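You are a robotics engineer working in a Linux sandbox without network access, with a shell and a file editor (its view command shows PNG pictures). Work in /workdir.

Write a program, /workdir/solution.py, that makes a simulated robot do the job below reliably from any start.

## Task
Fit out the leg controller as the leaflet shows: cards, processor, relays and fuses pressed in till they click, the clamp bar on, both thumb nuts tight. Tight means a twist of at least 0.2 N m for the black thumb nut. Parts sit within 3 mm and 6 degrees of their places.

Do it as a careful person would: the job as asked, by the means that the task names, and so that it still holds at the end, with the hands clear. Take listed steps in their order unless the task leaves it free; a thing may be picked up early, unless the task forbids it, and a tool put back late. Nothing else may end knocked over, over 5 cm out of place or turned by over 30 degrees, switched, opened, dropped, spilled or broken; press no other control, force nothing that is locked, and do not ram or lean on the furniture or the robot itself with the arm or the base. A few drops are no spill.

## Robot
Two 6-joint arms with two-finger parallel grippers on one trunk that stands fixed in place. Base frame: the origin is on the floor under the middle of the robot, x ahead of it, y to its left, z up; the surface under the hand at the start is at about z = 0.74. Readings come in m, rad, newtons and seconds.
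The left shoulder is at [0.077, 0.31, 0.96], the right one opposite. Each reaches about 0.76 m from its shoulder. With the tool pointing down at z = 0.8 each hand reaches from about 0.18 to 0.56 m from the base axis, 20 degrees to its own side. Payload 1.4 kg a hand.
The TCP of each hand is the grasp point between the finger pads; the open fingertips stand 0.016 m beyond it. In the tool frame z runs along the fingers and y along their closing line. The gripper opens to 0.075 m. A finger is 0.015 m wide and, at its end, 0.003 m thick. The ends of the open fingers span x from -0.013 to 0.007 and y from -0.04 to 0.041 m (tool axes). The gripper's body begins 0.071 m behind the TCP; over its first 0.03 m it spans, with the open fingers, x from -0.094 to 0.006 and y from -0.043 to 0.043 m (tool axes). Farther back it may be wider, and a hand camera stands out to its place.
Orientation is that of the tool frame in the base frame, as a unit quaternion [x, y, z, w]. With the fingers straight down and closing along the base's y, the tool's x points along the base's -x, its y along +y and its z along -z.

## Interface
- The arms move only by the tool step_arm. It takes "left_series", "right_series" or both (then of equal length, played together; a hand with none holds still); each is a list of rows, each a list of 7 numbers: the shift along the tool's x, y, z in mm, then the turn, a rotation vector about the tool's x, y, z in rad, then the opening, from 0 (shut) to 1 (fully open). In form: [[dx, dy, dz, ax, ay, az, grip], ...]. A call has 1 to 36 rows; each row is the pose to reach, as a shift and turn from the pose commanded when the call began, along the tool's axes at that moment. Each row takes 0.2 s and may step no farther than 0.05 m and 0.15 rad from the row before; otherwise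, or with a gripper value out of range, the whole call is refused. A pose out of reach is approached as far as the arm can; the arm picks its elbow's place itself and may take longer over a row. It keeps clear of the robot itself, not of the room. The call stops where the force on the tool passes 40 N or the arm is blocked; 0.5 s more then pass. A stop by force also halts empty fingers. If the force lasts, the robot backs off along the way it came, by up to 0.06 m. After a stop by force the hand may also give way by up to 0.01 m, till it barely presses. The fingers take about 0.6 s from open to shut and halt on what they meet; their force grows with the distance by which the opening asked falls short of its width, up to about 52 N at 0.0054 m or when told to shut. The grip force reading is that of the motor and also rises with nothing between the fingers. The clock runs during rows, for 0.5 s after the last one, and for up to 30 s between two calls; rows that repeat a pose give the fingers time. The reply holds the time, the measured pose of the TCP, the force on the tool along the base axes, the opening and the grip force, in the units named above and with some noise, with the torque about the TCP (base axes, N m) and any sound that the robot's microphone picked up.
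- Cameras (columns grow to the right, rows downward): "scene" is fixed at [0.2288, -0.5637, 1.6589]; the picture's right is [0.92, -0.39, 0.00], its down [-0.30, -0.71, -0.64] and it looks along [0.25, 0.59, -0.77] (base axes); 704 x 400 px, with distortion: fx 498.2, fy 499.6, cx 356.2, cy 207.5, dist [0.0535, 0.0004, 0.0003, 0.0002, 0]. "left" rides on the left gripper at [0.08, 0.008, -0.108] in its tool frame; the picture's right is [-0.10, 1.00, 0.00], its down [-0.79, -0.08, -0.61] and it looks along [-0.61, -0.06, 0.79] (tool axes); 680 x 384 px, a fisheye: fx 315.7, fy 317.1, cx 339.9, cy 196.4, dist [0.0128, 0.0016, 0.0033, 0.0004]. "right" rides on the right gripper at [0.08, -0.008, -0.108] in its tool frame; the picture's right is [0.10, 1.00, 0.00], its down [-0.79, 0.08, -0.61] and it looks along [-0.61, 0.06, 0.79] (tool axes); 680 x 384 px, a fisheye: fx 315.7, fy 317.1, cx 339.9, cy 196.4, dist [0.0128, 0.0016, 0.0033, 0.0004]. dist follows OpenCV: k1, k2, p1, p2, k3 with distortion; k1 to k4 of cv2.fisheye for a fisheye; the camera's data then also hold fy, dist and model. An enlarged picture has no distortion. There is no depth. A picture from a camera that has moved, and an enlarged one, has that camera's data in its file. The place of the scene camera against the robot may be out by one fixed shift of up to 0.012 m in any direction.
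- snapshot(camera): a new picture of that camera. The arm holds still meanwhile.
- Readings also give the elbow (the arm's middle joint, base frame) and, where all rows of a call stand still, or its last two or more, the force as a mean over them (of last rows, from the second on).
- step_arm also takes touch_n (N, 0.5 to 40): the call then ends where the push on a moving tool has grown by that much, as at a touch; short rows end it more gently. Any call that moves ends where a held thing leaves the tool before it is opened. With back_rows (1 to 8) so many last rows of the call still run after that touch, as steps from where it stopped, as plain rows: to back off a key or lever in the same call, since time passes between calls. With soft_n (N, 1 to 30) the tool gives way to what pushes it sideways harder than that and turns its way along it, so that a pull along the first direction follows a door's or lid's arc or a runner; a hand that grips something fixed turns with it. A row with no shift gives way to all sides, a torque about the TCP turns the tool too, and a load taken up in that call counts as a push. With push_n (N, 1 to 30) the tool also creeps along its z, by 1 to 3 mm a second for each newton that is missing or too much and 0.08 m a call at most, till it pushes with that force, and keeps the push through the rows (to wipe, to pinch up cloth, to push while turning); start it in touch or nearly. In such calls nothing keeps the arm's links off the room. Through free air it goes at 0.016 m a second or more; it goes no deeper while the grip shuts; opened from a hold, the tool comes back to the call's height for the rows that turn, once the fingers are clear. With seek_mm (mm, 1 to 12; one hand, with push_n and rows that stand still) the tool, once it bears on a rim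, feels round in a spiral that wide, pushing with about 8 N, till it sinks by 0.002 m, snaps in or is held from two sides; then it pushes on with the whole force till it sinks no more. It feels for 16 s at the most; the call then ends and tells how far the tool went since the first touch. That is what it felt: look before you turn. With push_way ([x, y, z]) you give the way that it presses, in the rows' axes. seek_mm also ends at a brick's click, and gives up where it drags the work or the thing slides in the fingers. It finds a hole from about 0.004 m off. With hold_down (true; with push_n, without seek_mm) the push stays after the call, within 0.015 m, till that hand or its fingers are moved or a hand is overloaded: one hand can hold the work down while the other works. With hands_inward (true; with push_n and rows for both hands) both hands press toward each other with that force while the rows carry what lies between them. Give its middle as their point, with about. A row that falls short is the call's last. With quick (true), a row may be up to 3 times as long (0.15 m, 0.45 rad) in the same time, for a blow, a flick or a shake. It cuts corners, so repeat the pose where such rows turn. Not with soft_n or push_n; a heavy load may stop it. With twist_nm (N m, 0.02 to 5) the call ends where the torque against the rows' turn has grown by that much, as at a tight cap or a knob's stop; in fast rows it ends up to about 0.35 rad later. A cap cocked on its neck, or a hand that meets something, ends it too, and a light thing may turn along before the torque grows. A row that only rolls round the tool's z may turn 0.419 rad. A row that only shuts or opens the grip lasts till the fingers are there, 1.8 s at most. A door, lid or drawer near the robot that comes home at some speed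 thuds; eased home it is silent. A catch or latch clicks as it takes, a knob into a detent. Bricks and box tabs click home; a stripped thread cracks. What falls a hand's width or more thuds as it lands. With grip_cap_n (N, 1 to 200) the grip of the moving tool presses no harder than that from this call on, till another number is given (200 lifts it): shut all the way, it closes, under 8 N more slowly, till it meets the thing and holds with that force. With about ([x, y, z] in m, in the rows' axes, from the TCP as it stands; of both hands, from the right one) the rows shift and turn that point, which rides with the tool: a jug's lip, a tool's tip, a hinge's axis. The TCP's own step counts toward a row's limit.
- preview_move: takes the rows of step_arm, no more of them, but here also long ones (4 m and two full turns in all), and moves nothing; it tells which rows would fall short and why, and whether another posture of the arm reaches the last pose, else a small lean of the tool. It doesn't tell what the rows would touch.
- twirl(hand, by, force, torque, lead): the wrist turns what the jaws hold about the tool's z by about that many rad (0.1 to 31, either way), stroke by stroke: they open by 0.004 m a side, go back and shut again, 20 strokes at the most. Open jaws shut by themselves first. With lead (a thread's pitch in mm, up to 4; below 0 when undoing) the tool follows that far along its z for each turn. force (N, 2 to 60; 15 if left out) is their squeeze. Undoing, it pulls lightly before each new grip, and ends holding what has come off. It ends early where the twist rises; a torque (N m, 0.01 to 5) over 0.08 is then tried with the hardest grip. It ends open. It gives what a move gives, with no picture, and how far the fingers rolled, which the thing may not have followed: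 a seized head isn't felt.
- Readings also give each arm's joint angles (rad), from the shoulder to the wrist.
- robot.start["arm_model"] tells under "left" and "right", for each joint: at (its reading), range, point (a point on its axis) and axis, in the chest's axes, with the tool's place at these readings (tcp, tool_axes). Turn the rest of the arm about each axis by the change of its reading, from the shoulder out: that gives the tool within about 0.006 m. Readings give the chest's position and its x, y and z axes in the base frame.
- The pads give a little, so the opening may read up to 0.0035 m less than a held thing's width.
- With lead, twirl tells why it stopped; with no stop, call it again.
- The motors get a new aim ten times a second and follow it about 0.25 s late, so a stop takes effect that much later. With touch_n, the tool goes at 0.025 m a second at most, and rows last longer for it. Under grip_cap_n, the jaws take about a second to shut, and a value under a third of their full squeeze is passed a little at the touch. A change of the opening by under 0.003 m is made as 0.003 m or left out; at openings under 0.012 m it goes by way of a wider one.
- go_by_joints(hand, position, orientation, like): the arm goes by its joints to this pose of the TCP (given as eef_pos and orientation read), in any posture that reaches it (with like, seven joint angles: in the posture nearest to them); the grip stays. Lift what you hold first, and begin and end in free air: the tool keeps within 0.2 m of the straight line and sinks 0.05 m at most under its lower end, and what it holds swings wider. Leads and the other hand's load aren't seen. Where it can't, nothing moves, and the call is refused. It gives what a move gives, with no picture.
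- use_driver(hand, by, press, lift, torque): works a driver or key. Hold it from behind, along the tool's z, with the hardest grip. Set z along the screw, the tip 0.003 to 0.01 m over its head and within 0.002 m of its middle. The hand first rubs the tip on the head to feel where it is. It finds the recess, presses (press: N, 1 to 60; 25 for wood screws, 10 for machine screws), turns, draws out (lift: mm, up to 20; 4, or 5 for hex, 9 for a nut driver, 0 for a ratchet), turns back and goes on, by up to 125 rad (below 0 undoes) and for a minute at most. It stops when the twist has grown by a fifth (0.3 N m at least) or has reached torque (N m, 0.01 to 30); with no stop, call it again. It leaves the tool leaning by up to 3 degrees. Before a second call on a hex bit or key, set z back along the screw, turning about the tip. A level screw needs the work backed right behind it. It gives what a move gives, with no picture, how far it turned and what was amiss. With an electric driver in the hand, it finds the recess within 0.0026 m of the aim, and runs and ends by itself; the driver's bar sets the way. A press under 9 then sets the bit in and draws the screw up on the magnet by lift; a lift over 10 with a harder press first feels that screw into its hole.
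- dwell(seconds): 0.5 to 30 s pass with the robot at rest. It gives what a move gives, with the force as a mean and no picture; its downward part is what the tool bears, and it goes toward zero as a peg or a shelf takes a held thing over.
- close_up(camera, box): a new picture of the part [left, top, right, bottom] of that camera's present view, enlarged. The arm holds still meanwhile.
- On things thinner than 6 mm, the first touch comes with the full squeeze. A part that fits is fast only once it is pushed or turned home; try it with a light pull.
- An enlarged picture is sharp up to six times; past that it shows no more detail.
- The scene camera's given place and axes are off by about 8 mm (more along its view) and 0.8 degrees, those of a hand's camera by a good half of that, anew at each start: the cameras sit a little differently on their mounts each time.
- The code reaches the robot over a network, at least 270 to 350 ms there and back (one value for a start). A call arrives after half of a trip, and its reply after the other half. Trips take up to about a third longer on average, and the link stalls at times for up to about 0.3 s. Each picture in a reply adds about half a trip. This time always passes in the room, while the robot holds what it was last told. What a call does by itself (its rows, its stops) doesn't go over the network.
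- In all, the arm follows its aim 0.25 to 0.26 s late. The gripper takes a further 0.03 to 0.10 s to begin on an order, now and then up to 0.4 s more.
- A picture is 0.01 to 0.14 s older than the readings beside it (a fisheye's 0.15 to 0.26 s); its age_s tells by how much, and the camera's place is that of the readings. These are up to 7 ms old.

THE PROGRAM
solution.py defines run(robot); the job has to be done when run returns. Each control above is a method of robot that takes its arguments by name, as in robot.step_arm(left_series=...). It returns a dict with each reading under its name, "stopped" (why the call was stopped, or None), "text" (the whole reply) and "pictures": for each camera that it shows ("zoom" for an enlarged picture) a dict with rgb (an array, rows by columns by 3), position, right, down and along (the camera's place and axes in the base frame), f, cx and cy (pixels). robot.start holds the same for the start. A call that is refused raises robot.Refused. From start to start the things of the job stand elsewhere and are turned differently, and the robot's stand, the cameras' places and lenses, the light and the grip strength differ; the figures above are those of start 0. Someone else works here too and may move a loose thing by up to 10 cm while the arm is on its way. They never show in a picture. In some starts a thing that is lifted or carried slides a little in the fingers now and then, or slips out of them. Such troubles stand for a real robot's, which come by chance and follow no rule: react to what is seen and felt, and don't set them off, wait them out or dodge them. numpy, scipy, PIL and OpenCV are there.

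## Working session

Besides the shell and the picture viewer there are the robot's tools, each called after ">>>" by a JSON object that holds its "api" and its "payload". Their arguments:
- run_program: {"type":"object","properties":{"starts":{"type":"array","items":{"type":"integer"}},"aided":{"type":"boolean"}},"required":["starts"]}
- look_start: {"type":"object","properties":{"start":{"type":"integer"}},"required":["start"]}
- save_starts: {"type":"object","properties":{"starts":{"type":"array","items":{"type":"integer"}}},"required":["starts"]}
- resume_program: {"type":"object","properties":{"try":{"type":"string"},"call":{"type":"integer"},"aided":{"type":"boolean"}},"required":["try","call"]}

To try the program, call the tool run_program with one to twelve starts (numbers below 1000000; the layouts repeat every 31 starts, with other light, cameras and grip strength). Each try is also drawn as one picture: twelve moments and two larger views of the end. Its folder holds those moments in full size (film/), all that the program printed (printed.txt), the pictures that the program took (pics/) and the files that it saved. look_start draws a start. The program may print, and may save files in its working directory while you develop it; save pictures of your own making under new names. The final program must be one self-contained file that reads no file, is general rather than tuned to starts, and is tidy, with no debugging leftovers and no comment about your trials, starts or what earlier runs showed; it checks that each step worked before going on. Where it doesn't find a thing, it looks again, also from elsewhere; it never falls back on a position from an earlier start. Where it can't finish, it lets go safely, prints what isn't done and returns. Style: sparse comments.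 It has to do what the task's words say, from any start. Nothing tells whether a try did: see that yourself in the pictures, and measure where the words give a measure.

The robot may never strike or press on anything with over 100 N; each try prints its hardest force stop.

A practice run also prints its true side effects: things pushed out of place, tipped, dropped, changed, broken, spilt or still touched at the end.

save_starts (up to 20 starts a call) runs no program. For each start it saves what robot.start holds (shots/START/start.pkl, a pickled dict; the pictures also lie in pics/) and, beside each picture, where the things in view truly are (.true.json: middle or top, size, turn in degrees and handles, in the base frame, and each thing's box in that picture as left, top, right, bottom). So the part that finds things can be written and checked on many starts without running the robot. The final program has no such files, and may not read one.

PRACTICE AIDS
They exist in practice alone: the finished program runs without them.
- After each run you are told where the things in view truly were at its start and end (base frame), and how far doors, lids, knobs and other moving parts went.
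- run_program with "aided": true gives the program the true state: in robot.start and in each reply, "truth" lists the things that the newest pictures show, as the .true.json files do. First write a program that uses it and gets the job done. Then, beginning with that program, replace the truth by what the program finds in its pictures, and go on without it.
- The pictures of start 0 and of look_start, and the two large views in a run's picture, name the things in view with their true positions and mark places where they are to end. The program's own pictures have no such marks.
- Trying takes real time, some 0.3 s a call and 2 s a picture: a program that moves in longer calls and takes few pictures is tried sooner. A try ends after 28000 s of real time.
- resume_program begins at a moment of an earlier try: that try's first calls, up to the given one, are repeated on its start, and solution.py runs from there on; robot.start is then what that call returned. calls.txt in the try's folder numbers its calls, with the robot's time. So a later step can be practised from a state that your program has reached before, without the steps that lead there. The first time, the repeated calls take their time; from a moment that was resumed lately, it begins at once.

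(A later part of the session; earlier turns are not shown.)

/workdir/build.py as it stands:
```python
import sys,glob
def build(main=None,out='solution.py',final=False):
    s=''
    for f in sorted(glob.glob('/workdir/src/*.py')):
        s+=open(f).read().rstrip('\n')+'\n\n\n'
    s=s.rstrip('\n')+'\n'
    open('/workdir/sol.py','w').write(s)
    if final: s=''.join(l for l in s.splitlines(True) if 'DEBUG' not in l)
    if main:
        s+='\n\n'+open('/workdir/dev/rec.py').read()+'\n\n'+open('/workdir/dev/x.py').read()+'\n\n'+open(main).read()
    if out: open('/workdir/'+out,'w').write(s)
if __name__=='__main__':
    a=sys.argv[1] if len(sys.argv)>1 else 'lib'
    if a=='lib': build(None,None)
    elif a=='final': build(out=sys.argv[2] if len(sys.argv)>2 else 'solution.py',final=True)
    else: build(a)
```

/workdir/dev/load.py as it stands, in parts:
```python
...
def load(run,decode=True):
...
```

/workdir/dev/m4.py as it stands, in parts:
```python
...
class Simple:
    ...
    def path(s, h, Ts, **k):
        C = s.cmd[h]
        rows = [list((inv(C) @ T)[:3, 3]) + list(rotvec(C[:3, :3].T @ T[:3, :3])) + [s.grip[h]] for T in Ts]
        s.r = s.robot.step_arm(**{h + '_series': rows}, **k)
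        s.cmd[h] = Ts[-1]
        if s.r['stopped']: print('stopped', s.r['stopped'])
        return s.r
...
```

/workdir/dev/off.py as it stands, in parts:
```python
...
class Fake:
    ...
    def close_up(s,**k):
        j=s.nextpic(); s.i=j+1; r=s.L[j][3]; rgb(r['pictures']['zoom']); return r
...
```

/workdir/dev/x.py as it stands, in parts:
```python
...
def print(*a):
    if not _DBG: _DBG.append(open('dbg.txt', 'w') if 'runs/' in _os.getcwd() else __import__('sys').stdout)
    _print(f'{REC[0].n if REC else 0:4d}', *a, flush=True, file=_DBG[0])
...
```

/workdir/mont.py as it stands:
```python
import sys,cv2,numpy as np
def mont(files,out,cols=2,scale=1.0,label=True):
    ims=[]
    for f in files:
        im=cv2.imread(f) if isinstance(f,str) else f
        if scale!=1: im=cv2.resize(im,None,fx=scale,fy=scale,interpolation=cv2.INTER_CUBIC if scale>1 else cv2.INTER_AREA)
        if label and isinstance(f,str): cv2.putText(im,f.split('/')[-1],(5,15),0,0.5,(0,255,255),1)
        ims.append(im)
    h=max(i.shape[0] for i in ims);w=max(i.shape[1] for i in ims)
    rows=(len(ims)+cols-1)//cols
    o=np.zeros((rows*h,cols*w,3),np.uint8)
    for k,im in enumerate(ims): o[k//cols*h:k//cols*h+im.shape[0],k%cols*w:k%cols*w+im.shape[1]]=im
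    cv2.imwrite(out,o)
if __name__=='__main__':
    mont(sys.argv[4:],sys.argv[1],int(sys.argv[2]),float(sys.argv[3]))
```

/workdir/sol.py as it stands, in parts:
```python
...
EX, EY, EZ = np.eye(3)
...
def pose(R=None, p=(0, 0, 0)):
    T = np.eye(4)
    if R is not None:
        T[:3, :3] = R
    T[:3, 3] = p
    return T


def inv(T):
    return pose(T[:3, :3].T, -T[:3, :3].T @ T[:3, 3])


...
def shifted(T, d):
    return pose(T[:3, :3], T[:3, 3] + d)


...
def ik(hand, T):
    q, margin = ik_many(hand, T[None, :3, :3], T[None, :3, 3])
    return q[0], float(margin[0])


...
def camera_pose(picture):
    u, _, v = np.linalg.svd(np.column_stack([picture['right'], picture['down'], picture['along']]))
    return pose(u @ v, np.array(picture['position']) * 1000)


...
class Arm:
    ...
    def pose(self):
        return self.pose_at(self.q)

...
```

View /workdir/tmp/b.png

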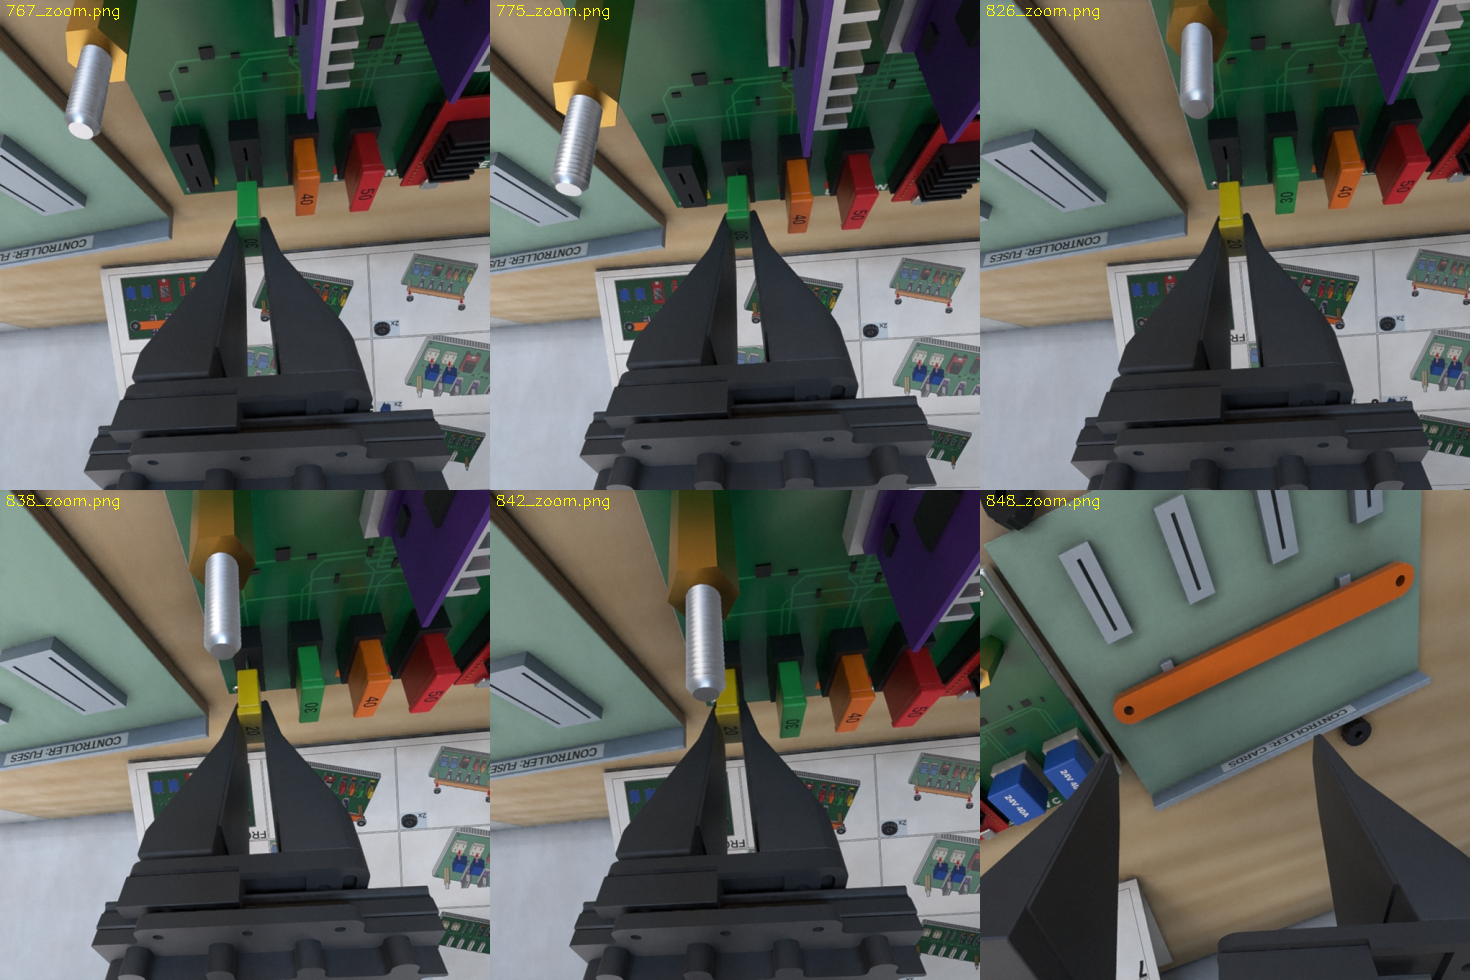

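View /workdir/tmp/a.png

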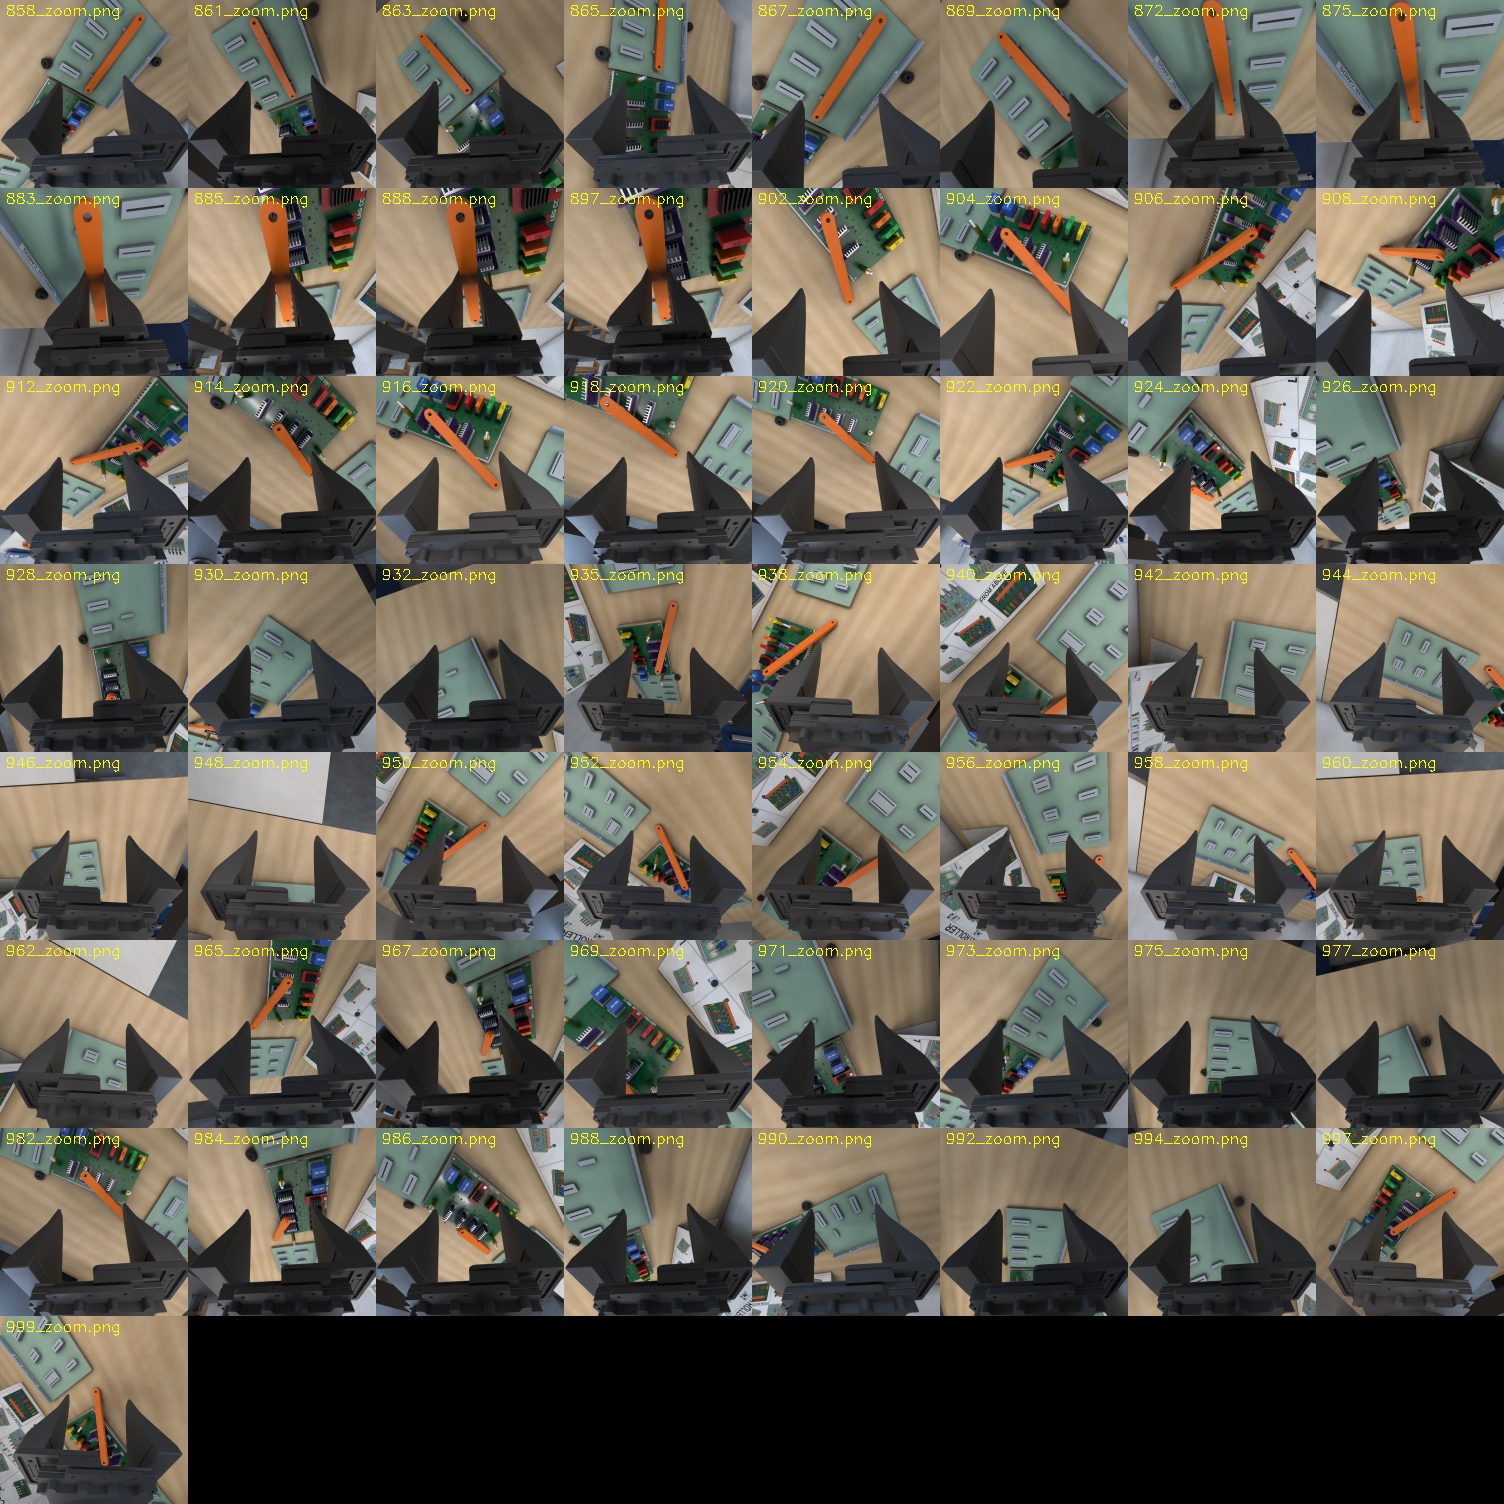

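```bash
cd /workdir && python3 - <<'EOF'
import glob,os,json
fs=sorted(int(os.path.basename(f).split('_')[0]) for f in glob.glob('runs/068_start320/pics/*_zoom.png'))
calls=[l.split() for l in open('runs/068_start320/calls.txt')]
cu=[c for c in calls if c[-1]=='close_up']
print(len(fs),len(cu))
for n,c in zip(fs,cu):
    if 740<=n<=905:
        j=json.load(open(f'runs/068_start320/pics/{n:03d}_zoom.json')); print(n,c[0],c[1],j['position'],j['along'])
EOF
sed -n 700,745p runs/068_start320/calls.txt | tr '\n' ';'; cat dev/x.py | head -40; cat dev/p9.py
```

```text
644 644
741 686 1444.7 [0.4253, 0.0132, 0.9582] [-0.1538, -0.8264, -0.5416]
744 688 1451.4 [0.4119, -0.0165, 0.894] [0.9323, -0.1796, -0.3138]
748 692 1456.5 [0.4154, -0.0133, 0.8766] [0.9345, -0.1637, -0.3162]
756 700 1470.4 [0.4154, -0.0148, 0.8667] [0.9359, -0.1688, -0.3093]
760 704 1492.2 [0.4151, -0.0152, 0.8666] [0.9354, -0.1734, -0.3083]
767 711 1501.7 [0.4147, -0.0135, 0.8769] [0.9327, -0.1617, -0.3221]
775 719 1516.0 [0.4126, -0.0151, 0.8625] [0.9324, -0.1674, -0.3202]
786 729 1548.0 [0.458, -0.3253, 0.9326] [0.4458, 0.3642, -0.8177]
788 731 1553.9 [0.503, -0.2128, 0.9193] [0.1832, -0.6688, -0.7205]
790 733 1561.9 [0.42, -0.4043, 0.8685] [0.5949, 0.7252, -0.3468]
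793 736 1566.2 [0.4204, -0.4047, 0.8445] [0.5963, 0.7359, -0.3206]
801 744 1580.6 [0.4162, -0.4031, 0.8645] [0.5905, 0.7393, -0.3237]
803 746 1586.7 [0.3475, -0.0566, 0.8757] [0.0616, 0.9973, -0.0394]
805 748 1591.8 [0.3007, 0.2214, 0.9858] [0.4614, -0.532, -0.71]
809 752 1598.0 [0.2933, 0.1892, 0.9683] [0.4466, -0.5526, -0.7036]
821 763 1617.4 [0.2936, 0.1721, 0.9568] [0.4368, -0.5662, -0.699]
823 765 1624.9 [0.4148, -0.0417, 0.891] [0.9269, -0.1636, -0.3378]
826 768 1628.9 [0.4171, -0.045, 0.8775] [0.9275, -0.1613, -0.3373]
838 780 1648.3 [0.4172, -0.0439, 0.8646] [0.9278, -0.1631, -0.3357]
842 784 1666.2 [0.4209, -0.0496, 0.8574] [0.9274, -0.1587, -0.3388]
848 790 1677.3 [0.4112, 0.2805, 1.0037] [0.7239, 0.0661, -0.6868]
850 792 1682.8 [0.5533, 0.4031, 1.036] [-0.0904, -0.5199, -0.8495]
852 794 1686.9 [0.5736, 0.2238, 1.0174] [-0.2813, 0.0955, -0.9548]
854 796 1693.3 [0.3999, 0.4621, 0.9688] [0.74, -0.4236, -0.5225]
858 800 1700.2 [0.407, 0.3341, 1.0444] [0.4979, -0.2441, -0.8322]
861 802 1704.8 [0.5542, 0.4521, 1.0609] [-0.0838, -0.5134, -0.8541]
863 804 1708.8 [0.5686, 0.2004, 1.0362] [-0.1059, 0.143, -0.9841]
865 806 1713.4 [0.3816, 0.149, 0.9813] [0.5829, 0.1338, -0.8014]
867 808 1719.3 [0.4392, 0.3641, 1.026] [0.4957, -0.2343, -0.8363]
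869 810 1724.5 [0.5558, 0.2562, 1.0176] [-0.2798, 0.1049, -0.9543]
872 813 1735.2 [0.5328, 0.2223, 0.9056] [-0.0386, 0.7833, -0.6203]
875 816 1739.7 [0.5351, 0.2258, 0.886] [-0.0344, 0.7814, -0.6231]
883 824 1753.9 [0.5314, 0.2245, 0.9024] [-0.0488, 0.7775, -0.627]
885 826 1762.6 [0.4866, 0.1883, 0.9532] [-0.0577, -0.8254, -0.5616]
888 829 1767.1 [0.4876, 0.1869, 0.9361] [-0.0683, -0.827, -0.5581]
897 837 1795.1 [0.4886, 0.1877, 0.9056] [-0.0625, -0.8416, -0.5365]
902 842 1804.3 [0.4403, 0.1135, 1.0833] [-0.0396, -0.5288, -0.8478]
904 844 1808.7 [0.3714, -0.028, 1.0674] [0.0711, 0.0856, -0.9938]
700 1470.4 s close_up;701 1473.8 s step_arm;702 1490.8 s step_arm;703 1491.9 s go_by_joints;704 1492.2 s close_up;705 1493.6 s step_arm;706 1495.0 s step_arm;707 1496.6 s step_arm;708 1498.0 s step_arm;709 1499.8 s step_arm;710 1501.4 s step_arm;711 1501.7 s close_up;712 1503.3 s step_arm;713 1505.7 s step_arm;714 1507.1 s step_arm;715 1508.5 s step_arm;716 1509.9 s step_arm;717 1513.3 s step_arm;718 1515.7 s step_arm;719 1516.0 s close_up;720 1520.8 s step_arm;721 1526.2 s step_arm;722 1532.2 s step_arm;723 1533.5 s step_arm;724 1534.6 s step_arm;725 1535.8 s step_arm;726 1538.5 s step_arm;727 1543.5 s step_arm;728 1547.7 s step_arm;729 1548.0 s close_up;730 1553.6 s step_arm;731 1553.9 s close_up;732 1561.6 s step_arm;733 1561.9 s close_up;734 1563.7 s step_arm;735 1565.9 s step_arm;736 1566.2 s close_up;737 1568.0 s step_arm;738 1569.4 s step_arm;739 1571.1 s step_arm;740 1572.9 s step_arm;741 1574.1 s step_arm;742 1577.3 s step_arm;743 1580.3 s step_arm;744 1580.6 s close_up;745 1586.4 s step_arm;DEBUG = True
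def fmt(T): return f'{T[:3, 3].round(1)}r{(rotvec(T[:3, :3]) / DEG).round(1)}'.replace('  ', ' ').replace('[ ', '[')
_print = print
_DBG = []
def print(*a):
    if not _DBG: _DBG.append(open('dbg.txt', 'w') if 'runs/' in _os.getcwd() else __import__('sys').stdout)
    _print(f'{REC[0].n if REC else 0:4d}', *a, flush=True, file=_DBG[0])
REC = []
def point(robot, **k):
    save(robot, f'ck{robot.n}.pk', **k); print('CHECKPOINT', robot.n)
import traceback
def res(robot, run, n):
    robot = Rec(robot); REC.append(robot); robot.n = n
    F = robot.F = restore(robot, f'/workdir/runs/{run}/st/{n}.pk')['F']
    return robot, F
def TRUTH(F, name):
    return [(t['centre'], t['yaw'], t['tilt']) for t in F.robot.truth if name in t['name'] and 'board' not in t['name']]
def T2(F): return [(t['name'][:9], np.round(np.array(t['centre'])*1000).tolist(), t['yaw'], t['tilt']) for t in F.robot.truth if 'processor' in t['name'] or 'fuse and' in t['name']]
def run(robot):
    robot, F = res(robot, '061_start35', 78)
    F.persist(F.fit, PROCESSORS)
    print(fmt(F.world.estimate.place(FUSE_BOARD)), T2(F))
    F.persist(F.fit, RELAYS)
    print(fmt(F.world.estimate.place(FUSE_BOARD)), T2(F))
    F.persist(F.clear_away)
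```

```bash
cd /workdir && cat > solution.py <<'EOF'
def run(robot):
    r = robot.start
    print({k: r[k] for k in r if k.startswith('left') and 'model' not in k})
    for cam in ('scene', 'left', 'right'):
        r = robot.snapshot(camera=cam)
        print(cam, [(t['name'], t['centre'], t['yaw'], t.get('tilt')) for t in r['truth'] if 'chassis' in t['name'] or 'yellow' in t['name'] or 'green' in t['name']])
    robot.close_up(camera='scene', box=[250, 100, 500, 290])
    robot.close_up(camera='right', box=[440, 120, 680, 384])
EOF
```

```text
(no output)
```

>>> {"api": "resume_program", "payload": {"try": "068_start320", "call": 788, "aided": true}}

```text
start 320: the program ran to its end; ended at 1674 s after 5 calls; force stops 0; side effects: ctl fuse yellow is still touched; picture: runs/069_start320/film.png
truly, at the start (base frame, m): leg controller chassis middle [0.513, 0.055, 0.785], turned 85.0 degrees; orange clamp bar middle [0.533, 0.338, 0.763], turned -84.0 degrees; purple motor card middle [0.459, 0.412, 0.775], turned -84.0 degrees; purple motor card middle [0.465, 0.356, 0.775], turned -84.0 degrees; purple motor card middle [0.47, 0.301, 0.775], turned -84.0 degrees; purple motor card middle [0.476, 0.245, 0.775], turned -84.0 degrees; yellow blade fuse middle [0.504, -0.3, 0.755], turned -131.0 degrees; green blade fuse middle [0.514, -0.193, 0.755], turned 7.0 degrees; orange blade fuse middle [0.429, -0.33, 0.75], turned -176.0 degrees; red blade fuse middle [0.455, -0.177, 0.755], turned 0.0 degrees; blue power relay middle [0.568, -0.338, 0.762], turned -79.0 degrees; blue power relay middle [0.571, -0.191, 0.762], turned -7.0 degrees; red processor module middle [0.547, -0.115, 0.762], turned 84.0 degrees; black thumb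 nut middle [0.632, 0.446, 0.747], turned -73.0 degrees; black thumb nut middle [0.423, 0.245, 0.75], turned 111.0 degrees; fuse and relay board middle [0.534, -0.229, 0.753], turned -85.0 degrees
truly, at the end (base frame, m): leg controller chassis middle [0.513, 0.055, 0.785], turned 85.0 degrees; orange clamp bar middle [0.532, 0.338, 0.763], turned -84.0 degrees; purple motor card middle [0.467, 0.007, 0.787], turned 85.0 degrees; purple motor card middle [0.476, 0.115, 0.787], turned 85.0 degrees; purple motor card middle [0.47, 0.043, 0.787], turned 85.0 degrees; purple motor card middle [0.473, 0.079, 0.787], turned 85.0 degrees; yellow blade fuse middle [0.543, -0.049, 0.78], turned -95.0 degrees; green blade fuse middle [0.545, -0.024, 0.78], turned 85.0 degrees; orange blade fuse middle [0.547, 0.002, 0.78], turned -95.0 degrees; red blade fuse middle [0.549, 0.028, 0.78], turned -95.0 degrees; blue power relay middle [0.556, 0.114, 0.781], turned -95.0 degrees; blue power relay middle [0.559, 0.152, 0.781], turned -95.0 degrees; red processor module middle [0.552, 0.07, 0.776], turned 85.0 degrees; black thumb nut middle [0.632, 0.446, 0.747], turned -73.0 degrees; black thumb nut middle [0.423, 0.245, 0.75], turned 111.0 degrees; fuse and relay board middle [0.534, -0.229, 0.753], turned -85.0 degrees
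{'left_eef_pos': [0.5474, -0.0706, 0.8319], 'left_orientation': [0.03, 0.958, -0.048, 0.282], 'left_contact_force': [-12.3, 9.0, -1.0], 'left_wrist_torque': [-0.01, -0.06, 0.01], 'left_finger_gap': 0.0165, 'left_grasp_force': 0.8, 'left_joint angles': [0.682, 1.265, 0.0, 0.468, 0.881, 1.829, 0.552], 'left_elbow': [0.2709, 0.128, 1.0389], "left joints allow a turn about the tool's z of": [0.175, -1.396]}
scene [('leg controller chassis', [0.513, 0.055, 0.785], 85.0, 0), ('yellow blade fuse', [0.543, -0.049, 0.78], -95.0, 2), ('green blade fuse', [0.545, -0.024, 0.78], 85.0, 1)]
left [('leg controller chassis', [0.513, 0.055, 0.785], 85.0, 0), ('yellow blade fuse', [0.543, -0.049, 0.78], -95.0, 2), ('green blade fuse', [0.545, -0.024, 0.78], 85.0, 1)]
right [('leg controller chassis', [0.513, 0.055, 0.785], 85.0, 0), ('yellow blade fuse', [0.543, -0.049, 0.78], -95.0, 2), ('green blade fuse', [0.545, -0.024, 0.78], 85.0, 1)]
```

```bash
cd /workdir && ls runs/069_start320/pics | tail -12; python3 - <<'EOF'
import sys,glob
sys.path.insert(0,'/workdir')
from mont import mont
fs=sorted(glob.glob('/workdir/runs/069_start320/pics/*.png'))
print(fs[-6:])
mont(fs[-4:],'/workdir/tmp/a.png',2,1.0)
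EOF
```

```text
848_scene.json
848_scene.png
849_left.json
849_left.png
850_right.json
850_right.png
851_zoom.json
851_zoom.png
852_zoom.json
852_zoom.png
['/workdir/runs/069_start320/pics/848_scene.png', '/workdir/runs/069_start320/pics/849_left.png', '/workdir/runs/069_start320/pics/850_right.png', '/workdir/runs/069_start320/pics/851_zoom.png', '/workdir/runs/069_start320/pics/852_zoom.png']
```

View /workdir/tmp/a.png

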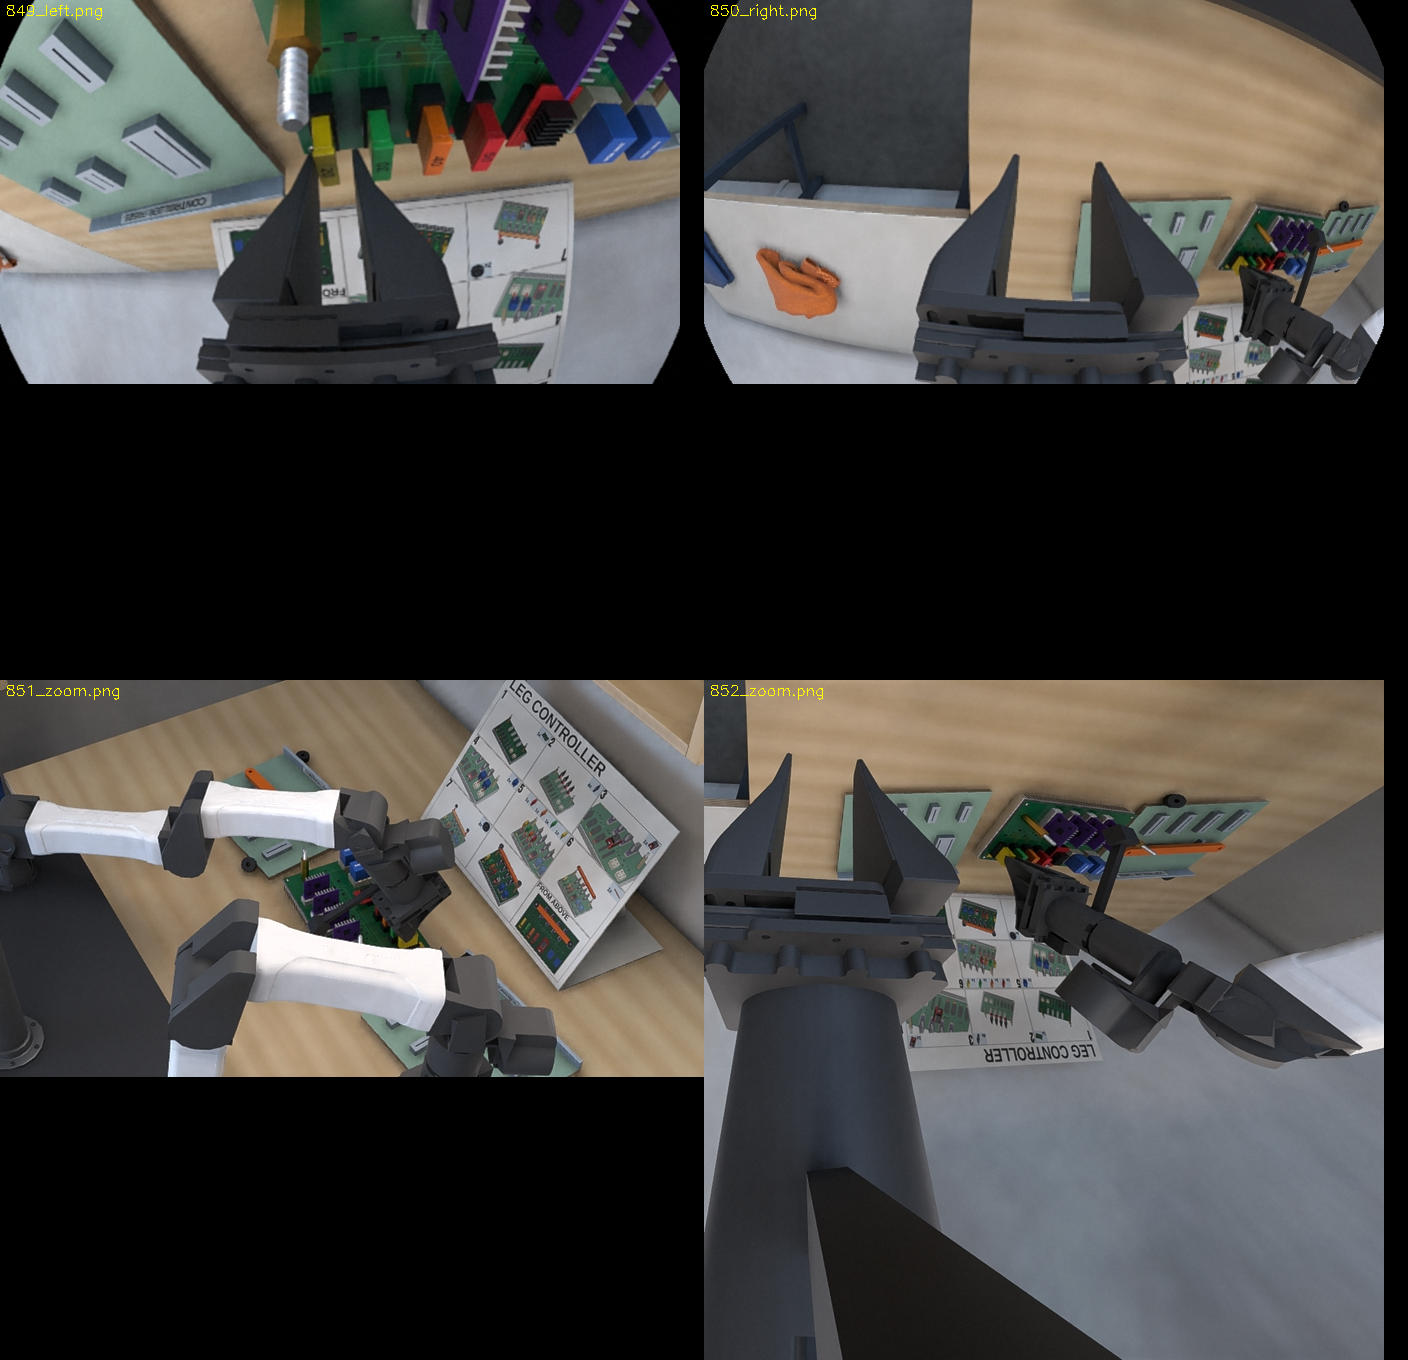

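```bash
cd /workdir && export OMP_NUM_THREADS=1 OPENBLAS_NUM_THREADS=1 && cat > dev/t1.py <<'EOF'
from sol import *
import json
np.set_printoptions(precision=3, suppress=True, linewidth=170)
j=json.load(open('runs/069_start320/pics/849_left.json'))
R=pose(Rotation.from_quat([0.03, 0.958, -0.048, 0.282]).as_matrix(),[547.4,-70.6,831.9])
mount=inv(R)@camera_pose(j)
print(mount, ik('left',R))
for n in (744,748,756,760,767,775,823,826,838,842,848):
    z=json.load(open(f'runs/068_start320/pics/{n}_zoom.json'))
    print(n, z['position'], z['along'])
print(j['position'], j['along'])
T=R
for d in (-30,-21,-10,0,10,20):
    print(d, ik('left',shifted(T,d*EZ)))
EOF
python3 -m dev.t1
```

```text
[[  -0.106   -0.805   -0.584   89.403]
 [   0.994   -0.095   -0.05     9.642]
 [  -0.015   -0.586    0.81  -103.85 ]
 [   0.       0.       0.       1.   ]] (array([-0.683,  1.27 ,  0.459,  0.887,  0.257, -0.551]), 0.013638585760449472)
744 [0.4119, -0.0165, 0.894] [0.9323, -0.1796, -0.3138]
748 [0.4154, -0.0133, 0.8766] [0.9345, -0.1637, -0.3162]
756 [0.4154, -0.0148, 0.8667] [0.9359, -0.1688, -0.3093]
760 [0.4151, -0.0152, 0.8666] [0.9354, -0.1734, -0.3083]
767 [0.4147, -0.0135, 0.8769] [0.9327, -0.1617, -0.3221]
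775 [0.4126, -0.0151, 0.8625] [0.9324, -0.1674, -0.3202]
823 [0.4148, -0.0417, 0.891] [0.9269, -0.1636, -0.3378]
826 [0.4171, -0.045, 0.8775] [0.9275, -0.1613, -0.3373]
838 [0.4172, -0.0439, 0.8646] [0.9278, -0.1631, -0.3357]
842 [0.4209, -0.0496, 0.8574] [0.9274, -0.1587, -0.3388]
848 [0.4112, 0.2805, 1.0037] [0.7239, 0.0661, -0.6868]
[0.4174, -0.047, 0.8695] [0.9211, -0.1555, -0.3571]
-30 (array([-0.683,  1.262,  0.593,  0.76 ,  0.257, -0.551]), 0.07523211450545304)
-21 (array([-0.683,  1.259,  0.563,  0.793,  0.257, -0.551]), 0.059009208410334676)
-10 (array([-0.683,  1.261,  0.517,  0.838,  0.257, -0.551]), 0.036547759887123735)
0 (array([-0.683,  1.27 ,  0.459,  0.887,  0.257, -0.551]), 0.013638585760449472)
10 (array([-0.683,  1.295,  0.369,  0.952,  0.257, -0.551]), -0.021138053449278327)
20 (array([-0.683,  1.339,  0.24 ,  1.037,  0.257, -0.551]), -0.15)
```

```bash
cd /workdir && cp old/final_066.py solution.py && wc -l src/*.py && ls dev old && python3 build.py final tmp/chk.py && cmp tmp/chk.py old/final_066.py && echo same
```

```text
   163 src/10_geom.py
   143 src/20_model.py
   134 src/25_things.py
    75 src/27_kinds.py
   292 src/30_vision.py
   144 src/35_search.py
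   374 src/40_arm.py
   177 src/45_space.py
   286 src/50_world.py
   375 src/55_grasps.py
   167 src/60_moves.py
   326 src/65_hands.py
   361 src/70_job.py
     9 src/80_run.py
  3026 total
dev:
b1.py
b2.py
b3.py
ba0.py
bd.py
blk.py
both.sh
cal_board.py
cal_ch.py
cal_grip.py
cal_nut.py
cal_parts.py
cor.py
cq.py
crop.py
e1.py
e2.py
ed.py
f2.py
f3.py
fd.py
fd0.py
feas.py
fkerr.py
fkerr2.py
fl.py
fr.py
fric.py
full.py
g1.py
gc.py
gm.py
gp.py
hb.py
he.py
hg.py
hp.py
hv.py
j1.py
j2.py
j3.py
j4.py
k1.py
k2.py
k3.py
k4.py
kp.py
kq.py
lag.py
ld.py
ld2.py
ld3.py
lg
lift.py
lint.py
load.py
m1.py
m2.py
m3.py
m4.py
m5.py
m6.py
m7.py
m8.py
mz.py
nt.py
nutfeas.py
off.py
oor.py
p1.py
p2.py
p3.py
p4.py
p5.py
p6.py
p7.py
p8.py
p9.py
pv.py
re.py
rec.py
s1.py
sag.py
show.py
simple.py
sm
sq.py
t1.py
tilt.py
tk.py
tr.py
tx.py
vis.py
w1.py
w2.py
w3.py
w4.py
x.py
zn.py
zz.py

old:
final_066.py
src_054
src_055
src_065
src_a
src_b
src_c
x_a.py
same
```

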